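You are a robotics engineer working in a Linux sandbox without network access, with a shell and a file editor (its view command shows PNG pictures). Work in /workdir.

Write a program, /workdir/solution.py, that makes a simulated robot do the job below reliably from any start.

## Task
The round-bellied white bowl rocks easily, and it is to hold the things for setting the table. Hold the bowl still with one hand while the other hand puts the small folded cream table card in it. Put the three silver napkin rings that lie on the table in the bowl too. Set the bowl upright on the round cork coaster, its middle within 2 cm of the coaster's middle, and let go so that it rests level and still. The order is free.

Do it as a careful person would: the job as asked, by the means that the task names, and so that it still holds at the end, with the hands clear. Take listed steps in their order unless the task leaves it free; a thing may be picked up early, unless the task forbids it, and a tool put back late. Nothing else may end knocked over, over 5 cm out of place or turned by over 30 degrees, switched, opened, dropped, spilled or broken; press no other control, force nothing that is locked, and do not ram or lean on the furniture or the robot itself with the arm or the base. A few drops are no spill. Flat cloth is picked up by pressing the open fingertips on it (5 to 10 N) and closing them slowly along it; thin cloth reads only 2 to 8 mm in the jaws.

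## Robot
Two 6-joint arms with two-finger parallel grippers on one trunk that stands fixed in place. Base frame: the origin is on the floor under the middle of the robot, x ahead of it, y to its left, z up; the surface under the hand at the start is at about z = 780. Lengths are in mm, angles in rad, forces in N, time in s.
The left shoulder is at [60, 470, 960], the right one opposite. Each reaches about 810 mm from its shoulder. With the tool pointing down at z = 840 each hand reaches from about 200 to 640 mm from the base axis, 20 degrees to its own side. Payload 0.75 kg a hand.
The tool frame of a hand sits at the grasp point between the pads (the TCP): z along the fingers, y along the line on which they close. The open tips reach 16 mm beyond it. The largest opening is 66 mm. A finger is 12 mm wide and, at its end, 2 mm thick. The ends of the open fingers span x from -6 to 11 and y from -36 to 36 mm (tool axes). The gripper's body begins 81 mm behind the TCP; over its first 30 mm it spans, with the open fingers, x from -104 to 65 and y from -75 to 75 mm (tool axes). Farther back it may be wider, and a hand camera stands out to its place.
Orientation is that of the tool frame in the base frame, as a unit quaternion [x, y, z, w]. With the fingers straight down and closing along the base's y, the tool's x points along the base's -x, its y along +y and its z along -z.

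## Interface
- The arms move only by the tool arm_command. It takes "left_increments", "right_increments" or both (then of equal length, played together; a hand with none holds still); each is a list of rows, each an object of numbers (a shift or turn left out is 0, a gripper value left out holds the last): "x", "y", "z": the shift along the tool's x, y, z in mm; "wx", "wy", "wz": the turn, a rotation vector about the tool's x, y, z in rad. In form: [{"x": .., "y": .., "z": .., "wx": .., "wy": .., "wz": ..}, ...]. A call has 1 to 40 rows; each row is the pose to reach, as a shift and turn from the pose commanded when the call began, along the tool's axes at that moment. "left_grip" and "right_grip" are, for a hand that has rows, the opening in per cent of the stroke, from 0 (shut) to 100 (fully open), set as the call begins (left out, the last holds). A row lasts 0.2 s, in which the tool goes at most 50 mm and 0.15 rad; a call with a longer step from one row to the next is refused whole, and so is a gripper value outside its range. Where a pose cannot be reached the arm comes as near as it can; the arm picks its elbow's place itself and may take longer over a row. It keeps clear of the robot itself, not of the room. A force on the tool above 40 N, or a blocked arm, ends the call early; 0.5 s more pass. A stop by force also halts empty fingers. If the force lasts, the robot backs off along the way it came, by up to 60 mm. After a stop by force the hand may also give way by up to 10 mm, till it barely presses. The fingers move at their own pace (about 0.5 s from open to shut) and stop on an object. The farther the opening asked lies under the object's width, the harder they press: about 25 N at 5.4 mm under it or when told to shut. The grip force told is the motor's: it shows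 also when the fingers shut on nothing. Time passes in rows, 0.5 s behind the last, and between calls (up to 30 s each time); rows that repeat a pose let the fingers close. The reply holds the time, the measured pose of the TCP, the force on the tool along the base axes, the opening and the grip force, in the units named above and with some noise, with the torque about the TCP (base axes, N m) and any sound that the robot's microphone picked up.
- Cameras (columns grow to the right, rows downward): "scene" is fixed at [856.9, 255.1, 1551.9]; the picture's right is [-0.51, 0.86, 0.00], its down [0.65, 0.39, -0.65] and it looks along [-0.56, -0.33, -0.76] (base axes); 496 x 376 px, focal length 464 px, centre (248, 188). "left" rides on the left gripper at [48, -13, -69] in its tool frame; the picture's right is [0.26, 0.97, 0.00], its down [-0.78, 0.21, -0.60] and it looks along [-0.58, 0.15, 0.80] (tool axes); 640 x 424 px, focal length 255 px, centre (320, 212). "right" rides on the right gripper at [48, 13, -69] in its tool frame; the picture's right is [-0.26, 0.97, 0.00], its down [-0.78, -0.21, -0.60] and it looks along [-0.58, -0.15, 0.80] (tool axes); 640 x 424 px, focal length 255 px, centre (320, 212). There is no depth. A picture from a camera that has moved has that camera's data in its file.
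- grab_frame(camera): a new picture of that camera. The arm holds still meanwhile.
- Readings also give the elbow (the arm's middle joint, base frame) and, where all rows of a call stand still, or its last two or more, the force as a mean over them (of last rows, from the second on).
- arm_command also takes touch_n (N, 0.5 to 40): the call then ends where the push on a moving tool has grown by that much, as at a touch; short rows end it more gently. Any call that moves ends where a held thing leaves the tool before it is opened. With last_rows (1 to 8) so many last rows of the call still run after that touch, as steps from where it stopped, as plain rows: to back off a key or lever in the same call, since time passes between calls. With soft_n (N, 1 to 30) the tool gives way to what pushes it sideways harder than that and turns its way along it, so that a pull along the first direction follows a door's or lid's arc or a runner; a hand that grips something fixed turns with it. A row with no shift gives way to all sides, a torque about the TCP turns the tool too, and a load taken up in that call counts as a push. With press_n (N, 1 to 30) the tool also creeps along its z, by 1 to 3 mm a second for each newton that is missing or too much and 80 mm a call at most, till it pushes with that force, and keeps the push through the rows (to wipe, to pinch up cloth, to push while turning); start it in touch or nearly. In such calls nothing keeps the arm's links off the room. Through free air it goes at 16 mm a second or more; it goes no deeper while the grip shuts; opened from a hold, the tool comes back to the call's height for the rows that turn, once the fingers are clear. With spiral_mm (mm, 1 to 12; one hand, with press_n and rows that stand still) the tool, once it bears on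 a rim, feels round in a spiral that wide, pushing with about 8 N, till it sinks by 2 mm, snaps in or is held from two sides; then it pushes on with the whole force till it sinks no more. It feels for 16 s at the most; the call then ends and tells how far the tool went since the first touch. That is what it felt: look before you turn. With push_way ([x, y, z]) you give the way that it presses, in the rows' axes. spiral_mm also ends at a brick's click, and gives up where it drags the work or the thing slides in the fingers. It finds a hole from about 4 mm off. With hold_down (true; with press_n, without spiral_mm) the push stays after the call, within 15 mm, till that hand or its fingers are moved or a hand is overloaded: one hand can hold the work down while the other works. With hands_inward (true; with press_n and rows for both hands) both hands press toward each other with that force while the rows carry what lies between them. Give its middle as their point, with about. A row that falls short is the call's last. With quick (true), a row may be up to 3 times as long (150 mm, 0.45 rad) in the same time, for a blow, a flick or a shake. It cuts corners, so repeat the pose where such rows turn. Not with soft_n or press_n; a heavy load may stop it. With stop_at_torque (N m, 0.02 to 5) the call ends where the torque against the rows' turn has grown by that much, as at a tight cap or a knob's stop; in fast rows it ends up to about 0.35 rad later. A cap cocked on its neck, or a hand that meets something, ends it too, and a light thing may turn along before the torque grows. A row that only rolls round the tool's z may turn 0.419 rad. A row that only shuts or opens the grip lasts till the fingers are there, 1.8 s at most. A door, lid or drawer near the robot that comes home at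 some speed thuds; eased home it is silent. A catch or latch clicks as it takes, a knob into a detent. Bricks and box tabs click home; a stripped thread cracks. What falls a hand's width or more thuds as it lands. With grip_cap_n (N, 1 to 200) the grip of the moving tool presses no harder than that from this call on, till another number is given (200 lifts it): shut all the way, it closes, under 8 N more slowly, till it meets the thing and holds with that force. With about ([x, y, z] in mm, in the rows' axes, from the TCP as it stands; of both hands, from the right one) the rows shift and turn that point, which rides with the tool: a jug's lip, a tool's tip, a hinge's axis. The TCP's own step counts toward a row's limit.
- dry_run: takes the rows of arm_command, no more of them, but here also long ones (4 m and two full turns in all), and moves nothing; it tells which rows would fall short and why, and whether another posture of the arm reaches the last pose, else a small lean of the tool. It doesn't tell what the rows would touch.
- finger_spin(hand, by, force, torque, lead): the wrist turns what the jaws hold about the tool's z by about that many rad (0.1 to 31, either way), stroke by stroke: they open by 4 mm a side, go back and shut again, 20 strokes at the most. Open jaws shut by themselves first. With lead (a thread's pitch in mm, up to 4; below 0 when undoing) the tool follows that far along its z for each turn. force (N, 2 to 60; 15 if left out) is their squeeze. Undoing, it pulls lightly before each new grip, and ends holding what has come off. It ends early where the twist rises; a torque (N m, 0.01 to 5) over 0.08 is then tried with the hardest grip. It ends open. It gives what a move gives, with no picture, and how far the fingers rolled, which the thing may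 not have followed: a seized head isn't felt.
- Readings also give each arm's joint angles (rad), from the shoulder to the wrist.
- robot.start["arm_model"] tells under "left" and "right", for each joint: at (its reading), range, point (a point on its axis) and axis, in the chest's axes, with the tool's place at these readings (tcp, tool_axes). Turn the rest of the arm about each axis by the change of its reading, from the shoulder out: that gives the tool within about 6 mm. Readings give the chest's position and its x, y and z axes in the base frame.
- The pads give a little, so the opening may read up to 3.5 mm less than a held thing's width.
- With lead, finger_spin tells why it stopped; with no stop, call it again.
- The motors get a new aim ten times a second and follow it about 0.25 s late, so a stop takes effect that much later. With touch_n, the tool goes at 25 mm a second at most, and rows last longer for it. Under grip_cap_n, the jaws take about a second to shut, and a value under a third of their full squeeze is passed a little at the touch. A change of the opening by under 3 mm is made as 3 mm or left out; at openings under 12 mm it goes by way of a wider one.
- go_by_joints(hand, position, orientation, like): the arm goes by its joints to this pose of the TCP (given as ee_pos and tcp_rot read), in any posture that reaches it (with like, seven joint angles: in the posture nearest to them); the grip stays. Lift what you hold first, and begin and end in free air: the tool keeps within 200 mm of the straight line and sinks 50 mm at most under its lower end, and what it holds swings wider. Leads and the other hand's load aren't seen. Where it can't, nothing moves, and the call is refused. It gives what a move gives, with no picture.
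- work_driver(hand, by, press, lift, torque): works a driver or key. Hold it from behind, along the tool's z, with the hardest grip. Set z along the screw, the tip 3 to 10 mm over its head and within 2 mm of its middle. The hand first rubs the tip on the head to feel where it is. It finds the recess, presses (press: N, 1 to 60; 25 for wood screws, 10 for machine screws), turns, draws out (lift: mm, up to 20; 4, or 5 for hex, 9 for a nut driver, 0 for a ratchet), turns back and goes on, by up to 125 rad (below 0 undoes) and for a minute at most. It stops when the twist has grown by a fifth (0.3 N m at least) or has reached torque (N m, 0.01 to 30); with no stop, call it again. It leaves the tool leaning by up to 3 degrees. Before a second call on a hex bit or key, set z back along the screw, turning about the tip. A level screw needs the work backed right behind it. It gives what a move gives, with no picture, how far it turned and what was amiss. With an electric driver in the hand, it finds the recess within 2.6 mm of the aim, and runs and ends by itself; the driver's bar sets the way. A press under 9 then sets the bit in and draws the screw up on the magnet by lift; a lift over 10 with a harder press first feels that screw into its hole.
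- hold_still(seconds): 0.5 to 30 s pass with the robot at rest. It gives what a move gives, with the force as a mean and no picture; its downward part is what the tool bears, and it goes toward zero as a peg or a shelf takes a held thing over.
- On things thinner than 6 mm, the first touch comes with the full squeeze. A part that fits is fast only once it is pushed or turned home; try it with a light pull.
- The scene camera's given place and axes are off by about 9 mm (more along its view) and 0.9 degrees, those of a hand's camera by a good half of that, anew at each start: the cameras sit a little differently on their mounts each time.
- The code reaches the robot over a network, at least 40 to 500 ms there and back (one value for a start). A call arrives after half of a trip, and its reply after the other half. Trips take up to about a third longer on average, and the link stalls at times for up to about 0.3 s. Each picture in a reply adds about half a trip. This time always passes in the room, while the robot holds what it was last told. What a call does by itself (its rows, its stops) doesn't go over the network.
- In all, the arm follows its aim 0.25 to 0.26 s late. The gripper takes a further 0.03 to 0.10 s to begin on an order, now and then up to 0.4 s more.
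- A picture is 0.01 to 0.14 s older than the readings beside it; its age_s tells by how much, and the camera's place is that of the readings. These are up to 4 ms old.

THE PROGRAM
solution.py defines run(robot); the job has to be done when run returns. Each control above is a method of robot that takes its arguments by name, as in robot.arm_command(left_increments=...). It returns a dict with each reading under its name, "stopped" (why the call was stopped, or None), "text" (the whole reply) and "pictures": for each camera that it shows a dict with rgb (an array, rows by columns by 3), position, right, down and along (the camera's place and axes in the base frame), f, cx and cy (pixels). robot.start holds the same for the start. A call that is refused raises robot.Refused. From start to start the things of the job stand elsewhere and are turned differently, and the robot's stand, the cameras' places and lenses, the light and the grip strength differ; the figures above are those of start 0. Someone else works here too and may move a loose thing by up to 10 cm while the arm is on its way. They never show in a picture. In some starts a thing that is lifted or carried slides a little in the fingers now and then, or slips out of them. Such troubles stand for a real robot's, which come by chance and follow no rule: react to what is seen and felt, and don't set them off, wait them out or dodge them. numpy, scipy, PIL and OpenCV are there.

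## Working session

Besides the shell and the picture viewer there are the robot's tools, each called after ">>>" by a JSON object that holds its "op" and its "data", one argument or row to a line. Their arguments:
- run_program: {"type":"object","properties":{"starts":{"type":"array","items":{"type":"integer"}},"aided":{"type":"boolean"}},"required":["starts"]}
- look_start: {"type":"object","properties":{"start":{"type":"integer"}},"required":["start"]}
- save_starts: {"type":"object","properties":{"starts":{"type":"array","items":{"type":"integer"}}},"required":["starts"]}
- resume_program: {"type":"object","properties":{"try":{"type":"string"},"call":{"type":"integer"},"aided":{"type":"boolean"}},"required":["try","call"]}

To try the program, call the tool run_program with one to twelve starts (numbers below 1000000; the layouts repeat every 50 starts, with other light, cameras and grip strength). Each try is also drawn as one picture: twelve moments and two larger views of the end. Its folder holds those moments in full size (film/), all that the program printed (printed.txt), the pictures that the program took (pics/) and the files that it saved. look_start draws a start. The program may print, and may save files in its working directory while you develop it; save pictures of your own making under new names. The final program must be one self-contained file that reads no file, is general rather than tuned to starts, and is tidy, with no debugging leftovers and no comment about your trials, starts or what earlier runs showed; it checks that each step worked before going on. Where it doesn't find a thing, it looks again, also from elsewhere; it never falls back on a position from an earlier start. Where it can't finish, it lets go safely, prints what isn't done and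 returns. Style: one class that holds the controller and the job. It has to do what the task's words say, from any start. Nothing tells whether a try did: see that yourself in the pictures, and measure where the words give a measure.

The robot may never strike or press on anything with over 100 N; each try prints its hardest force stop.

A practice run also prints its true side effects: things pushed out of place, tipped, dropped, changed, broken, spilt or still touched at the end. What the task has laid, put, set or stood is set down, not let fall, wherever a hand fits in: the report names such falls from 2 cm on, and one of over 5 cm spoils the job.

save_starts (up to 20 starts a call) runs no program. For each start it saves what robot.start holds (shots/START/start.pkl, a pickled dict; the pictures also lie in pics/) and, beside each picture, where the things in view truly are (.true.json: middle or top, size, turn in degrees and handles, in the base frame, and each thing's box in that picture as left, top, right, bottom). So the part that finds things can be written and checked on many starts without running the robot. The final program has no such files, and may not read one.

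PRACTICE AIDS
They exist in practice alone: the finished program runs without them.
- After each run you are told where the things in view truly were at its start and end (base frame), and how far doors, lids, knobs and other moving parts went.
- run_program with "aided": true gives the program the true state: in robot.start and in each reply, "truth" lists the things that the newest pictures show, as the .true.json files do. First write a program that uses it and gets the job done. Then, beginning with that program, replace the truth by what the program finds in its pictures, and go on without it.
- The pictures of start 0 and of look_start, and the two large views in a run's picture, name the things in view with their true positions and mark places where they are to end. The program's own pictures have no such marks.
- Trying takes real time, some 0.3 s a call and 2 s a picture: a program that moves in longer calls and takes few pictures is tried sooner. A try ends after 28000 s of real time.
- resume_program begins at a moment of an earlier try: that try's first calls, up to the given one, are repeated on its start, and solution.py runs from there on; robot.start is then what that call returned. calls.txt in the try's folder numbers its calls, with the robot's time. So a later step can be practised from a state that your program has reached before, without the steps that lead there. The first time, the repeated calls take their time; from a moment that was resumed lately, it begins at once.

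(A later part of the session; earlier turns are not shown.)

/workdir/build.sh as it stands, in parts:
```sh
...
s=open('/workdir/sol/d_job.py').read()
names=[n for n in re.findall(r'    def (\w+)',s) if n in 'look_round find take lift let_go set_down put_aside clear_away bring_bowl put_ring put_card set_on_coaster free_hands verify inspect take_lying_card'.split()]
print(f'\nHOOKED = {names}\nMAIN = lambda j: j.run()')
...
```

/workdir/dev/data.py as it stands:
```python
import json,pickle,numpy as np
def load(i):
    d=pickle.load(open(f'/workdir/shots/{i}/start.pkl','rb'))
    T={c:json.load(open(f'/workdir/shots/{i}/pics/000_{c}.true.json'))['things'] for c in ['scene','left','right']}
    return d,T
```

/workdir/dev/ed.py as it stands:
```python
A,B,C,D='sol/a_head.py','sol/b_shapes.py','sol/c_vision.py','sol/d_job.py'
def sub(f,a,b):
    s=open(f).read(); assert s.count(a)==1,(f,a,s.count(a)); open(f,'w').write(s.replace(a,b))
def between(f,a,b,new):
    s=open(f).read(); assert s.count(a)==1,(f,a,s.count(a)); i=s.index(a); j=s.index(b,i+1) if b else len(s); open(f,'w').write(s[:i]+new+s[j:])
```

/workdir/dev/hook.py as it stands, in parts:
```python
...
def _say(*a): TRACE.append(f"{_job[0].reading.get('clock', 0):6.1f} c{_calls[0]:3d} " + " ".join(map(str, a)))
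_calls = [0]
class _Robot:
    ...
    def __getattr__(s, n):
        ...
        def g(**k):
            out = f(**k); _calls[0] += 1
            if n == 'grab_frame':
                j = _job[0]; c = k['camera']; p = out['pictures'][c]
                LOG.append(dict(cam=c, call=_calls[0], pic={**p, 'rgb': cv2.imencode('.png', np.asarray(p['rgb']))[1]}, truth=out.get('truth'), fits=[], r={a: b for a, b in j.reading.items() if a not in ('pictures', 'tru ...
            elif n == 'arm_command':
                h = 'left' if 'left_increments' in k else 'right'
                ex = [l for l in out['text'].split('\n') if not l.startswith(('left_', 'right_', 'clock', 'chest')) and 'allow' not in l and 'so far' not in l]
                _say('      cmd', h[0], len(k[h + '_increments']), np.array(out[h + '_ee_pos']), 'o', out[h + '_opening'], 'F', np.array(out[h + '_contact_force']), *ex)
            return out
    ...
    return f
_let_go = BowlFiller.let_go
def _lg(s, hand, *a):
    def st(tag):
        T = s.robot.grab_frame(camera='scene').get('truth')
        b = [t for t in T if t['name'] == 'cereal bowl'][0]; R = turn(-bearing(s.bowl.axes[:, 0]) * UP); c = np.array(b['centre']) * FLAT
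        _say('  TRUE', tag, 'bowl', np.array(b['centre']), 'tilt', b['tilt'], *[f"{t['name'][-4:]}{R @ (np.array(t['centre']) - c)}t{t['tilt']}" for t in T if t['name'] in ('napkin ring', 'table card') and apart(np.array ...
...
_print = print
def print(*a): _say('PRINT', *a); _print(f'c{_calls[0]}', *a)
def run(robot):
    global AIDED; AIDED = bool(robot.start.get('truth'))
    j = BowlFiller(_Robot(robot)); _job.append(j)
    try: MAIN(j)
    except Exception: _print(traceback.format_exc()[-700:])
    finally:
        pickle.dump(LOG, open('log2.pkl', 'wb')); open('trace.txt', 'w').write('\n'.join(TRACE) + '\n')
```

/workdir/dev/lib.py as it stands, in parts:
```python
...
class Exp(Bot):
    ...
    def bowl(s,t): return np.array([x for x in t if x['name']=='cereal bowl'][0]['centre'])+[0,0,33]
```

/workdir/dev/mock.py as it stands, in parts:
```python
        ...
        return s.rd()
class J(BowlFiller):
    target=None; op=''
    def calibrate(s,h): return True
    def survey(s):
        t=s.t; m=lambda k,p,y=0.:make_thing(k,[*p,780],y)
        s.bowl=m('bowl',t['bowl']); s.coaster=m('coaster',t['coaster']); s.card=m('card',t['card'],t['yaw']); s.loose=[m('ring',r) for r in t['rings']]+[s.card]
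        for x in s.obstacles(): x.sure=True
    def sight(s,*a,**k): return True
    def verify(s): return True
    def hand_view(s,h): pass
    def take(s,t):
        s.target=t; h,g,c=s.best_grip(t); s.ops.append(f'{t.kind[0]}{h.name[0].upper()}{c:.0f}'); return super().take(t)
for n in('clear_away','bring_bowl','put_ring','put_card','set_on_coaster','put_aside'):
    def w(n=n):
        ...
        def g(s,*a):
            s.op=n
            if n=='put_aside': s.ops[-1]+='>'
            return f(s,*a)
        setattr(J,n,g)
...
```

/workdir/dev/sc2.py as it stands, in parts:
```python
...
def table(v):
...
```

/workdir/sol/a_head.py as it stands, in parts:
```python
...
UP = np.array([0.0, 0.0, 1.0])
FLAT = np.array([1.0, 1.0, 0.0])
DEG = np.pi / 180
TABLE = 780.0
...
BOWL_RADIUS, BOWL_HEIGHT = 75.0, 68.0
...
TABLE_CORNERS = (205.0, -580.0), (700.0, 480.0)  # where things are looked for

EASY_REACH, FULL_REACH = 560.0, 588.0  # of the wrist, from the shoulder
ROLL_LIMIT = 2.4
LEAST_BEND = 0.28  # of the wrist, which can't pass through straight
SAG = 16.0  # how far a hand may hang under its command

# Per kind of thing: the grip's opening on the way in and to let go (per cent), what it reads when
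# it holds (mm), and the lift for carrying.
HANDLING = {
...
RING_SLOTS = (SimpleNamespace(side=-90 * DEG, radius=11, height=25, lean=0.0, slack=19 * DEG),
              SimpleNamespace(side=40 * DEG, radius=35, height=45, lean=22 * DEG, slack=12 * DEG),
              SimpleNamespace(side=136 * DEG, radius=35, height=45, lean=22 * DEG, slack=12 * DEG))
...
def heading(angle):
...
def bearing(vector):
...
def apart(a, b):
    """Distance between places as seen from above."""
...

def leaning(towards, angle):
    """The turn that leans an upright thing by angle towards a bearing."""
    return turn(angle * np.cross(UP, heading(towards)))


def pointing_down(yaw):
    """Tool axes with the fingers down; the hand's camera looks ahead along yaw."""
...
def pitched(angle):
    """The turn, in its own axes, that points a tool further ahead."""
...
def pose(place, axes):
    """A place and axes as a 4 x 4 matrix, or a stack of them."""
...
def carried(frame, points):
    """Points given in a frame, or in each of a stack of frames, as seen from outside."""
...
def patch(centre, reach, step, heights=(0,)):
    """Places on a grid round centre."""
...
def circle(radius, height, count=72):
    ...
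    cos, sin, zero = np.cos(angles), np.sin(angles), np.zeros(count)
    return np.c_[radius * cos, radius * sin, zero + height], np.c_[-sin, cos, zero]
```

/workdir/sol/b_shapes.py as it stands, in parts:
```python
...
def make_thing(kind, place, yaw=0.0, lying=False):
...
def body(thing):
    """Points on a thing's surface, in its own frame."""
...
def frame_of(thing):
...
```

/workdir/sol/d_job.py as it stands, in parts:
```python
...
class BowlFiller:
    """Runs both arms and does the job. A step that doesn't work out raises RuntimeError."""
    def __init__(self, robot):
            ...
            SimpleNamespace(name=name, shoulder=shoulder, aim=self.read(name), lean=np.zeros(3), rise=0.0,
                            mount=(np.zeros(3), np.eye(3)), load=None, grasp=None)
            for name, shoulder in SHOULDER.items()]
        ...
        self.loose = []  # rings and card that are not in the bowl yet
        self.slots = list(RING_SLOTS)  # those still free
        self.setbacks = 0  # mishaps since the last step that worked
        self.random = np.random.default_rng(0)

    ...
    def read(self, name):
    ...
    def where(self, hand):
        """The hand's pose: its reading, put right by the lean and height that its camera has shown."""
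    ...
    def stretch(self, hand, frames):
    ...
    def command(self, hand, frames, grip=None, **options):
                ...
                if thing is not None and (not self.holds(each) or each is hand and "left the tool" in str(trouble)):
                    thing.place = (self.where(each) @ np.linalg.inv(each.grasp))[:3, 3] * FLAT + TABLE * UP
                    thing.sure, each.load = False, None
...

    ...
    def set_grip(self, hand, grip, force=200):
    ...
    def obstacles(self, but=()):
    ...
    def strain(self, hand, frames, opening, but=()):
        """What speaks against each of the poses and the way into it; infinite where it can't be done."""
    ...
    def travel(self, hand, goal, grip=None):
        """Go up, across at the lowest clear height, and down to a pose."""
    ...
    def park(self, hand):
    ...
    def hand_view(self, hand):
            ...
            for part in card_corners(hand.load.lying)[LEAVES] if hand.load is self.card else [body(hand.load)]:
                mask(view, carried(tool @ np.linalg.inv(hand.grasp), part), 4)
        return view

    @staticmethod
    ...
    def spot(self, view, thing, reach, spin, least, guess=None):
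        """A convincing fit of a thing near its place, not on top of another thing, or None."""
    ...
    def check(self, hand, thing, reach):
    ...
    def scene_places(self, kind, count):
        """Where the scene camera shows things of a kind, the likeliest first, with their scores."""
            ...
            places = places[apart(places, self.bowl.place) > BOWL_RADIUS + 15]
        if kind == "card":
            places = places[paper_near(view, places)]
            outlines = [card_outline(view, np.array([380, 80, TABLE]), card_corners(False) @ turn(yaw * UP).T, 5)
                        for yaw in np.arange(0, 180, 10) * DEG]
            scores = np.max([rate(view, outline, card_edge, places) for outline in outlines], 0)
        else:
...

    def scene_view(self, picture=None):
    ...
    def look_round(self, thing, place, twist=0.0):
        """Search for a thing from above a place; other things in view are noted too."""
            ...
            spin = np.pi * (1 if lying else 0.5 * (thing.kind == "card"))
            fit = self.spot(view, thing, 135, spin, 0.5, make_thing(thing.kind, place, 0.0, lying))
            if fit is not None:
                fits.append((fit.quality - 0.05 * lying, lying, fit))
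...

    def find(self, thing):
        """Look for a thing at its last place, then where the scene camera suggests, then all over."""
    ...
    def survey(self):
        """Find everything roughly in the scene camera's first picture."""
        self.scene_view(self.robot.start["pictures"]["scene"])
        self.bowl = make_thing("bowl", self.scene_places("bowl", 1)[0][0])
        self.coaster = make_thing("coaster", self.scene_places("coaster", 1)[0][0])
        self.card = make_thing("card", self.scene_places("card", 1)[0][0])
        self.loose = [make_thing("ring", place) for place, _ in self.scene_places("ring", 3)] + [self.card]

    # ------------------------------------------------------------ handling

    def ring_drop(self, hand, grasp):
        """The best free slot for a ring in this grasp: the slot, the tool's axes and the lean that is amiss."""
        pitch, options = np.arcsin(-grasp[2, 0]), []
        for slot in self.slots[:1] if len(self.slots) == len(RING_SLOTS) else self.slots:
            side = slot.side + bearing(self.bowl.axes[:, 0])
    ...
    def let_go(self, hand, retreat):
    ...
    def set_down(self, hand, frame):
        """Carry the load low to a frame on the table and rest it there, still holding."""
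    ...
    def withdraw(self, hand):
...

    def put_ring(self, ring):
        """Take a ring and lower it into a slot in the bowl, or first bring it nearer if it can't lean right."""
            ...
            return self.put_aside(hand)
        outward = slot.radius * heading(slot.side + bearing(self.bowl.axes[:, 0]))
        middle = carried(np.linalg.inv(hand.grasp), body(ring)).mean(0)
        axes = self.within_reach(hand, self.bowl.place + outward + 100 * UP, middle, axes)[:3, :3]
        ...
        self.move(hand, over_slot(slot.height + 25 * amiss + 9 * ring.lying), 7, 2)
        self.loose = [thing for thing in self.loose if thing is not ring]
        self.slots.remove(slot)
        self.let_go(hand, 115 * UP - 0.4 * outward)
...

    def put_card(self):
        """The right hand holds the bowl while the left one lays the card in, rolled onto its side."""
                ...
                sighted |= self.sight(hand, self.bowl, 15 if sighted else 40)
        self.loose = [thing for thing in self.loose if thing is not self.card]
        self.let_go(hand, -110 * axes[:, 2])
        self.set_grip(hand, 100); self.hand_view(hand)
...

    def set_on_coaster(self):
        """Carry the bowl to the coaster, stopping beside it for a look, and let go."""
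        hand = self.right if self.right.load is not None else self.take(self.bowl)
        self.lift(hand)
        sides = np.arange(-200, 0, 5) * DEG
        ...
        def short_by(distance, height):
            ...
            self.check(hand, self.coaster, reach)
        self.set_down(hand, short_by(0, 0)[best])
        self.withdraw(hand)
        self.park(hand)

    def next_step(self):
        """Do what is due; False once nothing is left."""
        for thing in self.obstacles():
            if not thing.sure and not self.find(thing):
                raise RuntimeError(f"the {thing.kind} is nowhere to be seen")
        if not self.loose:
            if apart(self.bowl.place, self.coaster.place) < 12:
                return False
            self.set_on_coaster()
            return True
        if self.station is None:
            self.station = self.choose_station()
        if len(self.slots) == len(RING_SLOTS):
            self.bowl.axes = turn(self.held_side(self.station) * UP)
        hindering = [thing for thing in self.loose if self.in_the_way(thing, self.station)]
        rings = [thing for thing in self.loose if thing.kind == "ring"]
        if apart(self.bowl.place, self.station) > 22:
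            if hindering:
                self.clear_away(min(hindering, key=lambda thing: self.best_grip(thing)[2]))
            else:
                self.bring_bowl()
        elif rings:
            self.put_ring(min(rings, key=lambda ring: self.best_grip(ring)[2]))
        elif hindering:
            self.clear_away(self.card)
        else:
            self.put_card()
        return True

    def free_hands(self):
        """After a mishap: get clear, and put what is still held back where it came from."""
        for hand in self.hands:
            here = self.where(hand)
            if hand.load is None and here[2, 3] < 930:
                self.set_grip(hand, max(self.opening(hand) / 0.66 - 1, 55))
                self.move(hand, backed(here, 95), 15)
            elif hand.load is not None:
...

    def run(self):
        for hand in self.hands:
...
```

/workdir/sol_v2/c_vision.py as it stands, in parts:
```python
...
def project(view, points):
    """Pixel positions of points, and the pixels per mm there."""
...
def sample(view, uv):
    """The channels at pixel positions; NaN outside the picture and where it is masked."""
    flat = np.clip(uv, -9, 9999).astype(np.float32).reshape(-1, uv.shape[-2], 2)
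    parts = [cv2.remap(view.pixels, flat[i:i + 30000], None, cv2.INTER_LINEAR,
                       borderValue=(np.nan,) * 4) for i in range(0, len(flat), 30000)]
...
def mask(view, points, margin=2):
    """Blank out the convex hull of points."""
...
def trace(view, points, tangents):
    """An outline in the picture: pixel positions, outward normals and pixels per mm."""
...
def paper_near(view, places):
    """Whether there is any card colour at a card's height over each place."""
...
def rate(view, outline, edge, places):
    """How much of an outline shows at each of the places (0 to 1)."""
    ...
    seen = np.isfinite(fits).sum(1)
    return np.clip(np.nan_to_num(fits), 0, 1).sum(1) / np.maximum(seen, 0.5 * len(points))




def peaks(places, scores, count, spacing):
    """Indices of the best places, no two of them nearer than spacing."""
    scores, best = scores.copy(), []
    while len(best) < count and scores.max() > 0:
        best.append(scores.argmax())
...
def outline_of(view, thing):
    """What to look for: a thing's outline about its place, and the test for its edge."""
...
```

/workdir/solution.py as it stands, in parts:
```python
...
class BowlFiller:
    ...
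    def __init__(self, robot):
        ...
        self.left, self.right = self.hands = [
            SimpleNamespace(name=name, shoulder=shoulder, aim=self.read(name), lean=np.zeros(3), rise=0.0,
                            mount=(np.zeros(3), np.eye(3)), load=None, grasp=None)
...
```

```bash
cd /workdir && cp -r sol sol_v3 && cat > /tmp/e1.py <<'P'
exec(open('/workdir/dev/ed.py').read())
sub(C,'''    return np.clip(np.nan_to_num(fits), 0, 1).sum(1) / np.maximum(seen, 0.5 * len(points))




''','''    return np.clip(np.nan_to_num(fits), 0, 1).sum(1) / np.maximum(seen, 0.5 * len(points))


''')
sub(C,"while len(best) < count and scores.max() > 0:","while len(best) < count and scores.max(initial=0) > 0:")
sub(C,'''    flat = np.clip(uv, -9, 9999).astype(np.float32).reshape(-1, uv.shape[-2], 2)
''','''    flat = np.clip(uv, -9, 9999).astype(np.float32).reshape(-1, uv.shape[-2], 2)
''')
open(C,'a').write('''

def shows_ring(view, place):
    """Whether a ring's edges break up the smooth inside of the bowl at a place."""
    uv, scale = project(view, patch(place, 20, 2))
    edges = np.max([abs(sample(view, uv + 2 * scale * way).bright + sample(view, uv - 2 * scale * way).bright
                        - 2 * sample(view, uv).bright) for way in np.eye(2)], 0)
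    return (edges > 0.15).sum() > 0.2 * max(np.isfinite(edges).sum(), 0.3 * len(edges))


def shows_card(view, bowl):
    """Whether a good part of the bowl's mouth is cream rather than white or silver."""
    inside = sample(view, project(view, patch(bowl.place + BOWL_HEIGHT * UP, BOWL_RADIUS - 7, 3))[0])
    cream = inside.green - view.table.green + 0.2 * (inside.warm - view.table.warm)
    return (cream > 0.012).sum() > 0.2 * max(np.isfinite(cream).sum(), 0.3 * len(cream))


def coaster_under(view, bowl):
    """The coaster's place, from the part of its edge that shows under the bowl, or None."""
    mask(view, carried(frame_of(bowl), body(bowl)), 3)
    coaster = make_thing("coaster", on_table(bowl.place))
    places = patch(coaster.place, 50, 1.5)
    scores = rate(view, *outline_of(view, coaster), places)
    return places[scores.argmax()] if scores.max() > 0.22 else None
''')
sub(A,'''def leaning(''','''def on_table(place):
    return np.array([place[0], place[1], TABLE])


def leaning(''')
sub(A,'FLAT = np.array([1.0, 1.0, 0.0])\n','')
sub(D,"(self.where(each) @ np.linalg.inv(each.grasp))[:3, 3] * FLAT + TABLE * UP","on_table((self.where(each) @ np.linalg.inv(each.grasp))[:3, 3])")
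sub(D,"load=None, grasp=None)","load=None, grasp=None, view=None)")
sub(D,'''        self.slots = list(RING_SLOTS)  # those still free
''','''        self.lost = []  # those that are nowhere to be seen
        self.slots = list(RING_SLOTS)  # those still free
        self.finished = False
''')
sub(D,'''                mask(view, carried(tool @ np.linalg.inv(hand.grasp), part), 4)
        return view''','''                mask(view, carried(tool @ np.linalg.inv(hand.grasp), part), 4)
        hand.view = view
        return view''')
sub(D,'''            fit = self.spot(view, thing, 135, spin, 0.5, make_thing(thing.kind, place, 0.0, lying))
''','''            guess = make_thing(thing.kind, place, 0.0, lying)
            near = thing.kind == "ring" and self.spot(view, thing, 50, spin, 0.5, guess)  # rings look alike
            fit = near or self.spot(view, thing, 135, spin, 0.5, guess)
''')
sub(D,'''        if kind == "card":
            places = places[paper_near(view, places)]
''','''        if kind == "card":
            places = places[paper_near(view, places)]
            if not len(places):
                return []
''')
between(D,'''        self.scene_view(self.robot.start["pictures"]["scene"])''','''    # ------------------------------------------------------------ handling''','''        self.scene_view(self.robot.start["pictures"]["scene"])

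        def things(kind, count):  # the search for one that doesn't show begins in the middle of the table
            places = [place for place, _ in self.scene_places(kind, count)]
            places += [on_table(np.mean(TABLE_CORNERS, 0))] * (count - len(places))
            return [make_thing(kind, place) for place in places]

        (self.bowl,) = things("bowl", 1)
        (self.coaster,), (self.card,) = things("coaster", 1), things("card", 1)
        self.loose = things("ring", 3) + [self.card]

''')
sub(D,'''        outward = slot.radius * heading(slot.side + bearing(self.bowl.axes[:, 0]))
''','''        outward = self.slot_place(slot) - self.bowl.place - slot.height * UP
''')
between(D,'''        self.loose = [thing for thing in self.loose if thing is not ring]
''','''    def put_card''','''        ring.place, ring.sure = self.bowl.place, False
        self.let_go(hand, 115 * UP - 0.4 * outward)
        self.check(hand, self.bowl, 25)
        if not shows_ring(hand.view, self.slot_place(slot)):
            raise RuntimeError("the ring doesn't show in the bowl")
        self.tick_off(ring, slot)

''')
between(D,'''        self.loose = [thing for thing in self.loose if thing is not self.card]
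''','''    def set_on_coaster''','''        self.card.place, self.card.sure = self.bowl.place, False
        self.let_go(hand, -110 * axes[:, 2])
        self.set_grip(hand, 100)
        self.sight(hand, self.bowl, 25)
        if not shows_card(hand.view, self.bowl):
            raise RuntimeError("the card doesn't show in the bowl")
        self.tick_off(self.card)

''')
sub(D,'''        hand = self.right if self.right.load is not None else self.take(self.bowl)
''','''        self.park(self.left)
        hand = self.right if self.right.load is not None else self.take(self.bowl)
''')
sub(D,'''    def put_ring(self, ring):''','''    def slot_place(self, slot):
        return self.bowl.place + slot.radius * heading(slot.side + bearing(self.bowl.axes[:, 0])) + slot.height * UP

    def tick_off(self, thing, slot=None):
        self.loose = [other for other in self.loose if other is not thing]
        if slot is not None:
            self.slots.remove(slot)

    def put_ring(self, ring):''')
between(D,'''        self.set_down(hand, short_by(0, 0)[best])
''','''        if self.station is None:''','''        self.set_down(hand, short_by(0, 0)[best])
        self.withdraw(hand)

    def inspect(self):
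        """Look from the side, where the coaster shows under the bowl, whether the bowl stands on its middle."""
        hand, yaws = self.right, np.arange(-180, 180, 15) * DEG
        frames = pose(self.bowl.place + 110 * UP - 135 * heading(yaws), pointing_down(yaws) @ pitched(30 * DEG))
        costs = self.strain(hand, frames, 66) + 0.5 * np.maximum(NEAR_REACH - self.stretch(hand, frames), 0)
        for i in peaks(frames[:, :3, 3], 1 / (1 + costs), 3, 90):
            self.travel(hand, frames[i], grip=100)
            self.check(hand, self.bowl, 40)
            place = coaster_under(hand.view, self.bowl)
            if place is not None:
                self.coaster.place = place
                return apart(place, self.bowl.place) < CENTRED
        self.coaster.sure = False
        raise RuntimeError("the coaster doesn't show under the bowl")

    def track_down(self, thing):
        """Find a thing whose place is in doubt. A ring or the card that was last near the bowl may be in it."""
        if thing.kind in ("bowl", "coaster"):
            if not self.find(thing):
                raise RuntimeError(f"the {thing.kind} is nowhere to be seen")
            return
        near = apart(thing.place, self.bowl.place) < BOWL_RADIUS + 20
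        slots = self.slots if near and thing.kind == "ring" else [None]
        if near and self.look_round(self.bowl, self.bowl.place):
            view = self.right.view
            for slot in slots:
                if shows_ring(view, self.slot_place(slot)) if slot else shows_card(view, self.bowl):
                    return self.tick_off(thing, slot)
        if not self.find(thing):
            self.lost.append(thing)
            self.tick_off(thing, slots[0])

    def next_step(self):
        """Do what is due."""
        for thing in self.obstacles():
            if not thing.sure:
                self.track_down(thing)
        if not self.loose:
            if apart(self.bowl.place, self.coaster.place) >= CENTRED:
                self.set_on_coaster()
            self.finished = self.inspect()
            return
''')
sub(D,'''            self.put_card()
        return True
''','''            self.put_card()
''')
between(D,'''    def run(self):''','''def run(robot)''','''    def attempt(self, *steps):
        """Do some steps in turn, and keep count of the mishaps."""
        try:
            for step in steps:
                step()
            self.setbacks = 0
        except (RuntimeError, self.robot.Refused) as trouble:
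            print(f"Mishap: {trouble}.")
            self.setbacks += 1

    def get_ready(self):
        self.survey()
        for hand in self.hands:
            if not self.calibrate(hand):
                self.park(hand)
                self.calibrate(hand)

    def get_clear(self):
        for hand in self.hands:
            self.park(hand)

    def run(self):
        self.attempt(self.get_ready)
        for _ in range(MOST_STEPS):
            if self.finished or self.setbacks >= MOST_SETBACKS:
                break
            self.attempt(*[self.free_hands] * bool(self.setbacks), self.next_step)
        for _ in range(MOST_SETBACKS):
            self.attempt(*[self.free_hands] * (not self.finished), self.get_clear)
            if not self.setbacks:
                break
        undone = [f"a {thing.kind} is not in the bowl" for thing in self.loose]
        undone += [f"a {thing.kind} was lost from sight" for thing in self.lost]
        undone += ["the bowl was not seen on the middle of the coaster"] * (not self.finished)
        print(f"Not done: {'; '.join(undone)}." if undone else "Done: the filled bowl stands on the coaster.")


''')
sub(A,"EASY_REACH, FULL_REACH = 560.0, 588.0","NEAR_REACH, EASY_REACH, FULL_REACH = 330.0, 560.0, 588.0")
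sub(A,'''SAG = 16.0  # how far a hand may hang under its command
''','''SAG = 16.0  # how far a hand may hang under its command
CENTRED = 13.0  # how far off the coaster's middle the bowl may seem to be
MOST_STEPS, MOST_SETBACKS = 40, 6
''')
sub(A,'''np.c_[-sin, cos, zero]


''','''np.c_[-sin, cos, zero]
''')
P
python /tmp/e1.py && python - <<'P'
import re
s=open('/workdir/dev/hook.py').read()
s=s.replace("np.array(b['centre']) * FLAT","np.array(b['centre']) * [1, 1, 0]")
s=s.replace("hands={h.name: pickle.loads(pickle.dumps(h)) for h in j.hands}","hands={h.name: pickle.loads(pickle.dumps(SimpleNamespace(**{**vars(h), 'view': None}))) for h in j.hands}")
s=s.replace("_let_go = BowlFiller.let_go","""def _note(f):
    def g(view, x):
        r = f(view, x); _say('    ', f.__name__, r, *([x.place] if f.__name__ == 'coaster_under' else [])); return r
    return g
shows_ring, shows_card, coaster_under = map(_note, (shows_ring, shows_card, coaster_under))
_cal = BowlFiller.calibrate
def _c(s, h): r = _cal(s, h); _say('calibrate', r); return r
BowlFiller.calibrate = _c
_let_go = BowlFiller.let_go""")
s=s.replace("def print(*a): _say('PRINT', *a); _print(f'c{_calls[0]}', *a)","def print(*a):\n    if not str(a[0]).startswith('Done'): _say('PRINT', *a); _print(f'c{_calls[0]}', *a)")
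open('/workdir/dev/hook.py','w').write(s)
s=open('/workdir/dev/mock.py').read()
s=s.replace("    def verify(s): return True\n    def hand_view(s,h): pass\n","")
s=s.replace("class J(BowlFiller):","shows_ring=shows_card=lambda *a:True\ncoaster_under=lambda v,b:on_table(b.place)\n_p=print\ndef print(*a):\n    if not str(a[0]).startswith('Done'): _p(*a)\nclass J(BowlFiller):")
s=s.replace("'set_on_coaster','put_aside')","'set_on_coaster','put_aside','inspect')")
s=s.replace("            return f(s,*a)","            if n=='inspect': s.target=None\n            return f(s,*a)")
open('/workdir/dev/mock.py','w').write(s)
P
sed -i 's/free_hands verify inspect take_lying_card/free_hands track_down inspect/' build.sh; python dev/mock.py "range(40)" | cut -d'|' -f2 | paste - - - - ; ./build.sh
```

```text
 97 6 clear_aw 585 0.46 put_asid	 85 24 set_on_c 589 0.58 put_card	 84 26 set_on_c 585 0.55 inspect	 97 23 put_asid 586 0.45 put_asid
 84 16 set_on_c 571 0.35 put_ring	 98 27 put_ring 586 0.4 put_ring	 98 25 put_ring 571 0.53 put_asid	 97 21 put_asid 573 0.27 put_ring
 97 27 put_ring 577 0.44 put_ring	 98 20 put_ring 587 0.5 put_asid	 84 13 put_ring 584 0.57 put_card	 97 25 put_ring 571 0.4 put_asid
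 98 29 put_asid 583 0.55 put_asid	 98 17 put_card 585 0.51 put_card	 96 14 clear_aw 585 0.38 put_asid	 110 18 put_asid 585 0.37 put_asid
 86 14 put_ring 574 0.4 put_ring	 84 19 put_card 582 0.51 put_card	 98 24 put_ring 586 0.5 put_asid	 84 24 put_ring 584 0.57 put_card
 83 22 put_card 587 0.43 put_card	 98 19 put_ring 580 0.34 put_ring	 83 28 put_ring 586 0.49 put_ring	 84 25 put_ring 571 0.47 put_ring
 107 9 put_asid 585 0.24 put_asid	 98 26 put_ring 585 0.45 put_ring	 97 27 put_ring 577 0.38 put_asid	 84 28 put_ring 585 0.42 put_ring
 108 14 put_ring 580 0.29 put_asid	 110 31 put_ring 585 0.4 put_ring	 106 19 put_ring 586 0.29 put_asid	 84 22 put_card 586 0.47 put_card
 85 27 put_ring 586 0.54 inspect	 107 26 put_ring 585 0.38 put_asid	 118 20 put_asid 586 0.29 put_asid	 99 25 put_ring 584 0.35 put_asid
 97 4 clear_aw 585 0.39 put_asid	 109 15 clear_aw 586 0.32 put_asid	 84 24 put_ring 586 0.54 set_on_c	 97 23 clear_aw 582 0.42 put_asid
```

>>> {"op": "run_program", "data": {
  "starts": [31,32,33,34,35,36,37,38,39,57,62,63],
  "aided": true
}}

```text
start 31: the program ran to its end; ended at 271 s after 168 calls; force stops 0; side effects: none; picture: runs/028_start31/film.png
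truly, at the start (base frame, mm): cereal bowl middle [324.0, 1.0, 814.0], turned 73.0 degrees; table card middle [266.0, 155.0, 808.0], turned -100.0 degrees; bowl top [324.0, 1.0, 788.0], turned 73.0 degrees; napkin ring middle [360.0, 207.0, 794.0], turned -169.0 degrees; napkin ring middle [292.0, 311.0, 794.0], turned 106.0 degrees; napkin ring middle [504.0, 212.0, 794.0], turned 109.0 degrees; coaster top [496.0, -304.0, 786.0], turned 106.0 degrees; coaster middle [496.0, -304.0, 783.0], turned 106.0 degrees
truly, at the end (base frame, mm): cereal bowl middle [495.0, -289.0, 820.0], turned 12.0 degrees; table card middle [486.0, -281.0, 846.0], turned -115.0 degrees; bowl top [495.0, -289.0, 794.0], turned 12.0 degrees; napkin ring middle [487.0, -281.0, 808.0], turned -159.0 degrees; napkin ring middle [514.0, -268.0, 823.0], turned 95.0 degrees; napkin ring middle [519.0, -314.0, 827.0], turned 89.0 degrees; coaster top [496.0, -299.0, 786.0], turned 106.0 degrees; coaster middle [496.0, -299.0, 783.0], turned 106.0 degrees; lighter gas slider middle [589.0, -571.0, 802.0], slid to 0.0 (shut 0.0, open 12.0); green candle lighter middle [675.0, -577.0, 790.0], turned 0.0 degrees
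truly, parts that move: lighter gas slider slides from 0 (shut) to 12 (open) mm: 0 at the start, 0 to 0 on the way, 0 at the end; lighter trigger slides from 0 (shut) to 9 (open) mm: -0 at the start, -0 to -0 on the way, -0 at the end
c35 Mishap: the ring is not where it was.
c134 Mishap: the bowl slipped out of the right hand.
c161 Mishap: the bowl is not where it was.

start 32: the program ran to its end; ended at 198 s after 149 calls; force stops 0; side effects: none; picture: runs/028_start32/film.png
truly, at the start (base frame, mm): cereal bowl middle [452.0, -4.0, 814.0], turned 152.0 degrees; table card middle [296.0, 176.0, 808.0], turned 69.0 degrees; bowl top [452.0, -4.0, 788.0], turned 152.0 degrees; napkin ring middle [552.0, 147.0, 794.0], turned 131.0 degrees; napkin ring middle [351.0, 337.0, 794.0], turned 1.0 degrees; napkin ring middle [528.0, 233.0, 794.0], turned 68.0 degrees; coaster top [469.0, -188.0, 786.0], turned 165.0 degrees; coaster middle [469.0, -188.0, 783.0], turned 165.0 degrees; thin coverless book middle [743.0, -39.0, 865.0], turned 0.0 degrees; glue-stained coverless book middle [741.0, -10.0, 860.0], turned 0.0 degrees; tall coverless book middle [743.0, 22.0, 864.0], turned 0.0 degrees; short pale coverless book middle [743.0, 51.0, 854.0], turned 0.0 degrees
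truly, at the end (base frame, mm): cereal bowl middle [474.0, -185.0, 820.0], turned 156.0 degrees; table card middle [463.0, -191.0, 845.0], turned 114.0 degrees; bowl top [474.0, -185.0, 794.0], turned 156.0 degrees; napkin ring middle [483.0, -160.0, 821.0], turned 42.0 degrees; napkin ring middle [462.0, -186.0, 808.0], turned 26.0 degrees; napkin ring middle [505.0, -207.0, 824.0], turned 83.0 degrees; coaster top [469.0, -188.0, 786.0], turned 165.0 degrees; coaster middle [469.0, -188.0, 783.0], turned 165.0 degrees; lighter gas slider middle [589.0, -571.0, 802.0], slid to 0.0 (shut 0.0, open 12.0); green candle lighter middle [675.0, -577.0, 790.0], turned 0.0 degrees
truly, parts that move: lighter gas slider slides from 0 (shut) to 12 (open) mm: 0 at the start, 0 to 0 on the way, 0 at the end
c35 Mishap: the ring is not where it was.

start 33: the program ran to its end; ended at 343 s after 198 calls; force stops 0; side effects: none; picture: runs/028_start33/film.png
truly, at the start (base frame, mm): cereal bowl middle [543.0, -222.0, 814.0], turned -22.0 degrees; table card middle [324.0, 7.0, 808.0], turned 115.0 degrees; bowl top [543.0, -222.0, 788.0], turned -22.0 degrees; napkin ring middle [473.0, -32.0, 794.0], turned 19.0 degrees; napkin ring middle [405.0, 191.0, 794.0], turned 177.0 degrees; napkin ring middle [498.0, 164.0, 794.0], turned 12.0 degrees; coaster top [383.0, -444.0, 786.0], turned 16.0 degrees; coaster middle [383.0, -444.0, 783.0], turned 16.0 degrees
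truly, at the end (base frame, mm): cereal bowl middle [386.0, -445.0, 820.0], turned 2.0 degrees; table card middle [373.0, -444.0, 845.0], turned 84.0 degrees; napkin ring middle [374.0, -444.0, 808.0], turned -17.0 degrees; napkin ring middle [413.0, -422.0, 826.0], turned 161.0 degrees; napkin ring middle [411.0, -472.0, 827.0], turned 12.0 degrees; coaster top [383.0, -444.0, 786.0], turned 16.0 degrees; coaster middle [383.0, -444.0, 783.0], turned 16.0 degrees
truly, parts that move: lighter gas slider slides from 0 (shut) to 12 (open) mm: 0 at the start, 0 to 0 on the way, 0 at the end
c129 Mishap: the card is not where it was.

start 34: the program ran to its end; ended at 319 s after 200 calls; force stops 0; side effects: none; picture: runs/028_start34/film.png
truly, at the start (base frame, mm): cereal bowl middle [407.0, -143.0, 814.0], turned 67.0 degrees; table card middle [321.0, 45.0, 808.0], turned 83.0 degrees; bowl top [407.0, -143.0, 788.0], turned 67.0 degrees; napkin ring middle [535.0, 52.0, 794.0], turned 110.0 degrees; napkin ring middle [387.0, 195.0, 794.0], turned -34.0 degrees; napkin ring middle [613.0, 262.0, 794.0], turned -155.0 degrees; coaster top [465.0, -385.0, 786.0], turned -10.0 degrees; coaster middle [465.0, -385.0, 783.0], turned -10.0 degrees
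truly, at the end (base frame, mm): cereal bowl middle [465.0, -385.0, 820.0], turned 34.0 degrees; table card middle [453.0, -387.0, 845.0], turned 101.0 degrees; bowl top [465.0, -385.0, 794.0], turned 34.0 degrees; napkin ring middle [477.0, -361.0, 821.0], turned 36.0 degrees; napkin ring middle [453.0, -382.0, 808.0], turned -29.0 degrees; napkin ring middle [492.0, -407.0, 825.0], turned 161.0 degrees; coaster top [465.0, -385.0, 786.0], turned -10.0 degrees; coaster middle [465.0, -385.0, 783.0], turned -10.0 degrees
truly, parts that move: lighter gas slider slides from 0 (shut) to 12 (open) mm: 0 at the start, 0 to 0 on the way, 0 at the end

start 35: the program ran to its end; ended at 286 s after 203 calls; force stops 0; side effects: none; picture: runs/028_start35/film.png
truly, at the start (base frame, mm): cereal bowl middle [449.0, -177.0, 814.0], turned -26.0 degrees; table card middle [364.0, 35.0, 808.0], turned -28.0 degrees; bowl top [449.0, -177.0, 788.0], turned -26.0 degrees; napkin ring middle [548.0, 42.0, 794.0], turned 173.0 degrees; napkin ring middle [286.0, 132.0, 794.0], turned 9.0 degrees; napkin ring middle [445.0, 133.0, 794.0], turned 123.0 degrees; coaster top [493.0, -416.0, 786.0], turned -37.0 degrees; dark carved bookend middle [739.0, 74.0, 878.0], turned -180.0 degrees; coaster middle [493.0, -416.0, 783.0], turned -37.0 degrees
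truly, at the end (base frame, mm): cereal bowl middle [492.0, -405.0, 820.0], turned -122.0 degrees; table card middle [487.0, -392.0, 846.0], turned -160.0 degrees; bowl top [492.0, -405.0, 794.0], turned -122.0 degrees; napkin ring middle [527.0, -416.0, 821.0], turned 44.0 degrees; napkin ring middle [475.0, -431.0, 822.0], turned 27.0 degrees; napkin ring middle [487.0, -387.0, 816.0], turned 92.0 degrees; coaster top [491.0, -412.0, 786.0], turned -38.0 degrees; coaster middle [491.0, -412.0, 783.0], turned -38.0 degrees; medium white pumpkin middle [645.0, 365.0, 833.0], turned -172.0 degrees
truly, parts that move: lighter gas slider slides from 0 (shut) to 12 (open) mm: 0 at the start, 0 to 0 on the way, 0 at the end; lighter trigger slides from 0 (shut) to 9 (open) mm: -0 at the start, -0 to -0 on the way, -0 at the end
c36 Mishap: the bowl slipped out of the right hand.
c107 Mishap: the ring slipped out of the left hand.
c166 Mishap: the bowl slipped out of the right hand.
c179 Mishap: the bowl slipped out of the right hand.
c196 Mishap: the bowl slipped out of the right hand.

start 36: the program ran to its end; ended at 241 s after 176 calls; force stops 0; side effects: none; picture: runs/028_start36/film.png
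truly, at the start (base frame, mm): cereal bowl middle [443.0, -244.0, 814.0], turned 28.0 degrees; table card middle [286.0, 5.0, 808.0], turned -37.0 degrees; bowl top [443.0, -244.0, 788.0], turned 28.0 degrees; napkin ring middle [446.0, 115.0, 794.0], turned 42.0 degrees; napkin ring middle [383.0, 209.0, 794.0], turned -107.0 degrees; napkin ring middle [519.0, 90.0, 794.0], turned 81.0 degrees; coaster top [456.0, -482.0, 786.0], turned -87.0 degrees; dark carved bookend middle [739.0, 74.0, 878.0], turned -180.0 degrees
truly, at the end (base frame, mm): cereal bowl middle [454.0, -482.0, 820.0], turned 1.0 degrees; table card middle [442.0, -483.0, 845.0], turned -87.0 degrees; bowl top [454.0, -482.0, 794.0], turned 1.0 degrees; napkin ring middle [475.0, -510.0, 825.0], turned 29.0 degrees; napkin ring middle [445.0, -475.0, 808.0], turned -93.0 degrees; napkin ring middle [473.0, -461.0, 823.0], turned -14.0 degrees; coaster top [456.0, -482.0, 786.0], turned -88.0 degrees; coaster middle [456.0, -482.0, 783.0], turned -88.0 degrees
c26 Mishap: the card slipped out of the left hand.
c38 Mishap: the card slipped out of the left hand.

start 37: the program ran to its end; ended at 342 s after 232 calls; force stops 0; side effects: none; picture: runs/028_start37/film.png
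truly, at the start (base frame, mm): cereal bowl middle [465.0, -95.0, 814.0], turned 132.0 degrees; table card middle [256.0, 14.0, 808.0], turned -95.0 degrees; bowl top [465.0, -95.0, 788.0], turned 132.0 degrees; napkin ring middle [550.0, 133.0, 794.0], turned 177.0 degrees; napkin ring middle [364.0, 54.0, 794.0], turned 30.0 degrees; napkin ring middle [452.0, 168.0, 794.0], turned -69.0 degrees; coaster top [524.0, -342.0, 786.0], turned -25.0 degrees; coaster middle [524.0, -342.0, 783.0], turned -25.0 degrees; thin coverless book middle [743.0, -139.0, 865.0], turned 0.0 degrees; glue-stained coverless book middle [741.0, -110.0, 860.0], turned 0.0 degrees
truly, at the end (base frame, mm): cereal bowl middle [526.0, -347.0, 820.0], turned 60.0 degrees; table card middle [521.0, -335.0, 846.0], turned -157.0 degrees; bowl top [526.0, -347.0, 794.0], turned 60.0 degrees; napkin ring middle [560.0, -356.0, 825.0], turned 1.0 degrees; napkin ring middle [514.0, -373.0, 822.0], turned 28.0 degrees; napkin ring middle [523.0, -329.0, 816.0], turned -68.0 degrees; coaster top [524.0, -342.0, 786.0], turned -25.0 degrees; coaster middle [524.0, -342.0, 783.0], turned -25.0 degrees; medium white pumpkin middle [645.0, 415.0, 833.0], turned -172.0 degrees
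truly, parts that move: lighter gas slider slides from 0 (shut) to 12 (open) mm: 0 at the start, 0 to 0 on the way, 0 at the end; lighter trigger slides from 0 (shut) to 9 (open) mm: -0 at the start, -0 to -0 on the way, -0 at the end
c55 Mishap: the card slipped out of the left hand.
c69 Mishap: the card slipped out of the left hand.
c203 Mishap: the bowl slipped out of the right hand.

start 38: the program ran to its end; ended at 233 s after 152 calls; force stops 0; side effects: none; picture: runs/028_start38/film.png
truly, at the start (base frame, mm): cereal bowl middle [327.0, -96.0, 814.0], turned -49.0 degrees; table card middle [325.0, 138.0, 808.0], turned 79.0 degrees; bowl top [327.0, -96.0, 788.0], turned -49.0 degrees; napkin ring middle [522.0, 11.0, 794.0], turned -27.0 degrees; napkin ring middle [274.0, 229.0, 794.0], turned 16.0 degrees; napkin ring middle [556.0, 139.0, 794.0], turned -171.0 degrees; coaster top [268.0, -283.0, 786.0], turned 95.0 degrees; coaster middle [268.0, -283.0, 783.0], turned 95.0 degrees
truly, at the end (base frame, mm): cereal bowl middle [262.0, -282.0, 820.0], turned -87.0 degrees; table card middle [253.0, -280.0, 845.0], turned 90.0 degrees; bowl top [262.0, -282.0, 794.0], turned -87.0 degrees; napkin ring middle [282.0, -311.0, 829.0], turned 9.0 degrees; napkin ring middle [251.0, -280.0, 808.0], turned 64.0 degrees; napkin ring middle [292.0, -264.0, 827.0], turned 101.0 degrees; coaster top [268.0, -283.0, 786.0], turned 95.0 degrees; coaster middle [268.0, -283.0, 783.0], turned 95.0 degrees; green candle lighter middle [675.0, -627.0, 790.0], turned 0.0 degrees
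c22 Mishap: the bowl is not where it was.

start 39: the program ran to its end; ended at 268 s after 176 calls; force stops 0; side effects: none; picture: runs/028_start39/film.png
truly, at the start (base frame, mm): cereal bowl middle [396.0, -104.0, 814.0], turned 88.0 degrees; table card middle [302.0, 85.0, 808.0], turned -83.0 degrees; bowl top [396.0, -104.0, 788.0], turned 88.0 degrees; napkin ring middle [441.0, 29.0, 794.0], turned -68.0 degrees; napkin ring middle [325.0, 263.0, 794.0], turned -34.0 degrees; napkin ring middle [542.0, 34.0, 794.0], turned 100.0 degrees; coaster top [502.0, -431.0, 786.0], turned -2.0 degrees; coaster middle [502.0, -431.0, 783.0], turned -2.0 degrees
truly, at the end (base frame, mm): cereal bowl middle [504.0, -431.0, 820.0], turned -24.0 degrees; table card middle [498.0, -418.0, 847.0], turned -160.0 degrees; bowl top [504.0, -431.0, 794.0], turned -24.0 degrees; napkin ring middle [479.0, -456.0, 827.0], turned -58.0 degrees; napkin ring middle [505.0, -418.0, 808.0], turned -79.0 degrees; napkin ring middle [529.0, -437.0, 821.0], turned -112.0 degrees; coaster top [502.0, -431.0, 786.0], turned -2.0 degrees; coaster middle [502.0, -431.0, 783.0], turned -2.0 degrees
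c148 Mishap: the bowl slipped out of the right hand.

start 57: the program ran to its end; ended at 240 s after 165 calls; force stops 0; side effects: none; picture: runs/028_start57/film.png
truly, at the start (base frame, mm): cereal bowl middle [453.0, -124.0, 814.0], turned 13.0 degrees; table card middle [288.0, 31.0, 808.0], turned -172.0 degrees; bowl top [453.0, -124.0, 788.0], turned 13.0 degrees; napkin ring middle [583.0, 8.0, 794.0], turned -84.0 degrees; napkin ring middle [289.0, 127.0, 794.0], turned -97.0 degrees; napkin ring middle [403.0, 233.0, 794.0], turned -138.0 degrees; coaster top [456.0, -326.0, 786.0], turned -64.0 degrees; coaster middle [456.0, -326.0, 783.0], turned -64.0 degrees
truly, at the end (base frame, mm): cereal bowl middle [454.0, -326.0, 820.0], turned -4.0 degrees; table card middle [443.0, -331.0, 845.0], turned -73.0 degrees; bowl top [454.0, -326.0, 794.0], turned -4.0 degrees; napkin ring middle [474.0, -297.0, 827.0], turned -156.0 degrees; napkin ring middle [485.0, -346.0, 827.0], turned -76.0 degrees; napkin ring middle [442.0, -328.0, 808.0], turned -66.0 degrees; coaster top [456.0, -326.0, 786.0], turned -64.0 degrees; coaster middle [456.0, -326.0, 783.0], turned -64.0 degrees; medium white pumpkin middle [645.0, 365.0, 833.0], turned -172.0 degrees; shed antler middle [591.0, 662.0, 861.0], turned 84.0 degrees
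c46 Mishap: the ring is not where it was.

start 62: the program ran to its end; ended at 350 s after 217 calls; force stops 0; side effects: none; picture: runs/028_start62/film.png
truly, at the start (base frame, mm): cereal bowl middle [458.0, -205.0, 814.0], turned 89.0 degrees; table card middle [307.0, 48.0, 808.0], turned 8.0 degrees; bowl top [458.0, -205.0, 788.0], turned 89.0 degrees; napkin ring middle [515.0, -63.0, 794.0], turned 158.0 degrees; napkin ring middle [362.0, 212.0, 794.0], turned -178.0 degrees; napkin ring middle [412.0, 134.0, 794.0], turned -98.0 degrees; coaster top [459.0, -363.0, 786.0], turned 95.0 degrees; coaster middle [459.0, -363.0, 783.0], turned 95.0 degrees; medium white pumpkin middle [645.0, 365.0, 833.0], turned -172.0 degrees
truly, at the end (base frame, mm): cereal bowl middle [464.0, -356.0, 820.0], turned 67.0 degrees; table card middle [452.0, -359.0, 845.0], turned -81.0 degrees; bowl top [464.0, -356.0, 794.0], turned 67.0 degrees; napkin ring middle [479.0, -333.0, 822.0], turned 142.0 degrees; napkin ring middle [454.0, -351.0, 808.0], turned -117.0 degrees; napkin ring middle [488.0, -381.0, 825.0], turned -25.0 degrees; coaster top [459.0, -360.0, 786.0], turned 94.0 degrees; coaster middle [459.0, -360.0, 783.0], turned 94.0 degrees
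c27 Mishap: the card slipped out of the left hand.
c41 Mishap: the card slipped out of the left hand.
c159 Mishap: the card slipped out of the left hand.

start 63: the program ran to its end; ended at 295 s after 196 calls; force stops 0; side effects: none; picture: runs/028_start63/film.png
truly, at the start (base frame, mm): cereal bowl middle [460.0, -106.0, 814.0], turned 32.0 degrees; table card middle [259.0, 84.0, 808.0], turned 79.0 degrees; bowl top [460.0, -106.0, 788.0], turned 32.0 degrees; napkin ring middle [340.0, 47.0, 794.0], turned 112.0 degrees; napkin ring middle [387.0, 157.0, 794.0], turned -59.0 degrees; napkin ring middle [486.0, 156.0, 794.0], turned -101.0 degrees; coaster top [440.0, -339.0, 786.0], turned 51.0 degrees; coaster middle [440.0, -339.0, 783.0], turned 51.0 degrees; thin coverless book middle [743.0, -139.0, 865.0], turned 0.0 degrees; glue-stained coverless book middle [741.0, -110.0, 860.0], turned 0.0 degrees
truly, at the end (base frame, mm): cereal bowl middle [442.0, -340.0, 820.0], turned 27.0 degrees; table card middle [431.0, -345.0, 845.0], turned 115.0 degrees; bowl top [442.0, -340.0, 794.0], turned 27.0 degrees; napkin ring middle [451.0, -313.0, 822.0], turned 74.0 degrees; napkin ring middle [430.0, -336.0, 808.0], turned 19.0 degrees; napkin ring middle [472.0, -356.0, 824.0], turned -102.0 degrees; coaster top [440.0, -338.0, 786.0], turned 51.0 degrees; coaster middle [440.0, -338.0, 783.0], turned 51.0 degrees
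truly, parts that move: lighter gas slider slides from 0 (shut) to 12 (open) mm: 0 at the start, 0 to 0 on the way, 0 at the end
c38 Mishap: the bowl slipped out of the right hand.
c124 Mishap: the card slipped out of the left hand.
```

```bash
cd /workdir; for d in runs/028_*; do grep -B7 "PRINT.*slipped" $d/trace.txt | grep -v "^--" | grep -v seek | awk -v n=$(basename $d | cut -c10-) '{ $1=""; s=s"|"$0 } /PRINT/{print n, s; s=""}' | sed 's/F \[[^]]*\]//g; s/  */ /g; s/| c *[0-9]* /|/g; s/cmd . //g; s/stopped in row/@/; s/(.... *hand): the held.*one//; s/(.....hand): the held.*one//; s/PRINT Mishap: the//; s/slipped.*//; s/\. / /g; s/\.\]/]/g' | cut -c1-330; done
```

```text
31 |shows_card True|set_on_coaster|13 [ 290 421 1007] o 66.0 |lift right|6 [385 -91 851] o 9.8 |12 [ 490 -319 865] o 3.0 | bowl 
35 |5 [ 488 -248 867] o 35.9 |5 [ 483 -240 835] o 35.9 |5 [ 482 -240 834] o 11.1 |lift right|5 [ 478 -242 860] o 3.5 | bowl 
35 |5 [280 132 848] o 65.6 |5 [281 133 812] o 65.6 |5 [282 133 812] o 45.1 |lift left|5 [279 137 836] o 35.9 | ring 
35 |shows_card True|set_on_coaster|13 [ 292 422 1015] o 65.9 |lift right|6 [384 -88 852] o 10.5 |16 [ 441 -252 871] o 0.0 @ 8 (right hand): the held thing left the tool; the commanded pose is now the measured one| bowl 
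35 |5 [ 482 -139 875] o 35.9 |5 [ 472 -140 836] o 35.9 |5 [ 471 -138 836] o 10.0 |lift right|5 [ 468 -142 856] o 10.0 |20 [ 493 -433 869] o 3.5 | bowl 
35 |5 [ 505 -421 874] o 10.5 |3 [ 496 -433 885] o 10.5 |2 [ 492 -433 875] o 10.5 |set_down right|3 [ 494 -471 876] o 3.2 | bowl 
36 |lift left|5 [261 16 850] o 22.0 |put_aside left|set_down left|7 [308 144 856] o 22.0 |4 [311 140 849] o 22.0 |6 [311 142 832] o 17.1 @ 5 | card 
36 |5 [302 157 857] o 46.7 |5 [309 140 827] o 46.7 |5 [311 137 828] o 21.7 |lift left|5 [307 142 854] o 11.0 @ 5 | card 
37 |5 [258 28 828] o 17.4 |lift left|5 [256 33 848] o 17.4 |put_aside left|set_down left|3 [255 37 878] o 17.4 |12 [275 88 885] o 0.0 @ 4 | card 
37 |5 [262 50 827] o 18.1 |lift left|5 [262 53 849] o 18.9 |put_aside left|set_down left|3 [261 56 882] o 18.9 |11 [283 123 887] o 0.0 @ 5 | card 
37 |5 [425 58 928] o 65.9 |shows_card True|set_on_coaster|13 [289 420 992] o 65.9 |lift right|6 [382 -91 855] o 3.0 | bowl 
39 |shows_card True|set_on_coaster|13 [291 422 991] o 65.7 |lift right|5 [ 366 -113 863] o 10.9 |16 [ 427 -243 880] o 0.0 @ 7 (right hand): the held thing left the tool; the commanded pose is now the measured one| bowl 
62 |5 [329 50 834] o 19.8 |lift left|4 [326 53 853] o 19.4 |put_aside left|set_down left|3 [324 56 882] o 19.4 |33 [340 71 886] o 0.0 @ 4 | card 
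62 |5 [333 61 829] o 23.2 |lift left|5 [330 64 848] o 23.2 |put_aside left|set_down left|3 [328 67 877] o 23.2 |32 [369 109 883] o 0.0 @ 11 | card 
62 |5 [444 204 862] o 46.0 |5 [450 200 823] o 46.0 |2 [455 198 827] o 46.0 |5 [456 198 827] o 20.5 |lift left|5 [455 199 855] o 0.0 @ 5 | card 
63 |5 [ 489 -172 841] o 10.8 |lift right|5 [ 485 -174 858] o 10.8 |set_down right|7 [382 -90 865] o 10.8 |4 [386 -87 859] o 10.8 |5 [388 -86 848] o 4.2 | bowl 
63 |5 [256 105 819] o 45.9 |2 [256 103 820] o 45.9 |5 [258 102 820] o 18.3 |lift left|5 [254 106 844] o 18.9 |14 [303 117 880] o 0.0 @ 6 | card 
```

```bash
cd /workdir && for d in runs/028_*; do echo -n "$(basename $d | cut -c10-): "; grep -h "calibrate False\|shows_.* False" $d/trace.txt | cut -c13- | tr '\n' ' '; python - $d <<'P'
import sys,re,pickle,numpy as np
d=sys.argv[1]; t=open(d+'/trace.txt').read(); L=pickle.load(open(d+'/log2.pkl','rb'))
for m in re.finditer(r'c *(\d+) +coaster_under (None|\[.*?\]) \[(.*?)\]',t):
    l=[l for l in L if l['call']==int(m.group(1))][0]; T={x['name']:x for x in l['truth']}
    b=np.array(T['cereal bowl']['centre'][:2]); c=[np.array(x.get('centre',x.get('top'))[:2]) for x in l['truth'] if x['name']=='coaster']
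    P=lambda s:np.array([float(x) for x in s.strip('[]').split()])[:2]
    print('seen',None if m.group(2)=='None' else P(m.group(3))-P(m.group(2)),'true',b-c[0] if c else None,end='; ')
print()
P
done
```

```text
31: seen [1. 9.] true [-1. 10.]; 
32: seen [7. 3.] true [5. 3.]; 
33: seen [4. 1.] true [ 3. -1.]; 
34: seen [ 1. -3.] true [0. 0.]; 
35: seen [-1.  9.] true [1. 7.]; 
36: seen [-1. -3.] true [-2.  0.]; 
37: seen [ 3. -3.] true [ 2. -5.]; 
38: seen [-6.  1.] true [-6.  1.]; 
39: seen [3. 0.] true [2. 0.]; 
57: seen [0. 0.] true [-2.  0.]; 
62: seen [6. 5.] true [5. 4.]; 
63: seen [3. 0.] true [ 2. -2.]; 
```

```bash
cd /workdir && cat > dev/x_peek.py <<'P'
def MAIN(j):
    for c in ('scene','right','left'):
        T=j.robot.grab_frame(camera=c)['truth']
        if c=='scene': _print(j.reading['right_ee_pos'],j.reading['right_opening'],j.reading['right_gripper_force'],[(t['name'][-4:],t['centre'],t['tilt'],t['foot_top_z']) for t in T if t['name'] in('cereal bowl',)])
P
./build.sh dev/x_peek.py; sed -i 's/aim=self.read(name)/aim=None/' solution.py; sed -n 195,198p runs/028_start35/calls.txt | cut -c1-150
```

```text
195 270.8 s grab_frame
196 272.1 s arm_command
197 273.8 s arm_command
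198 275.8 s arm_command
```

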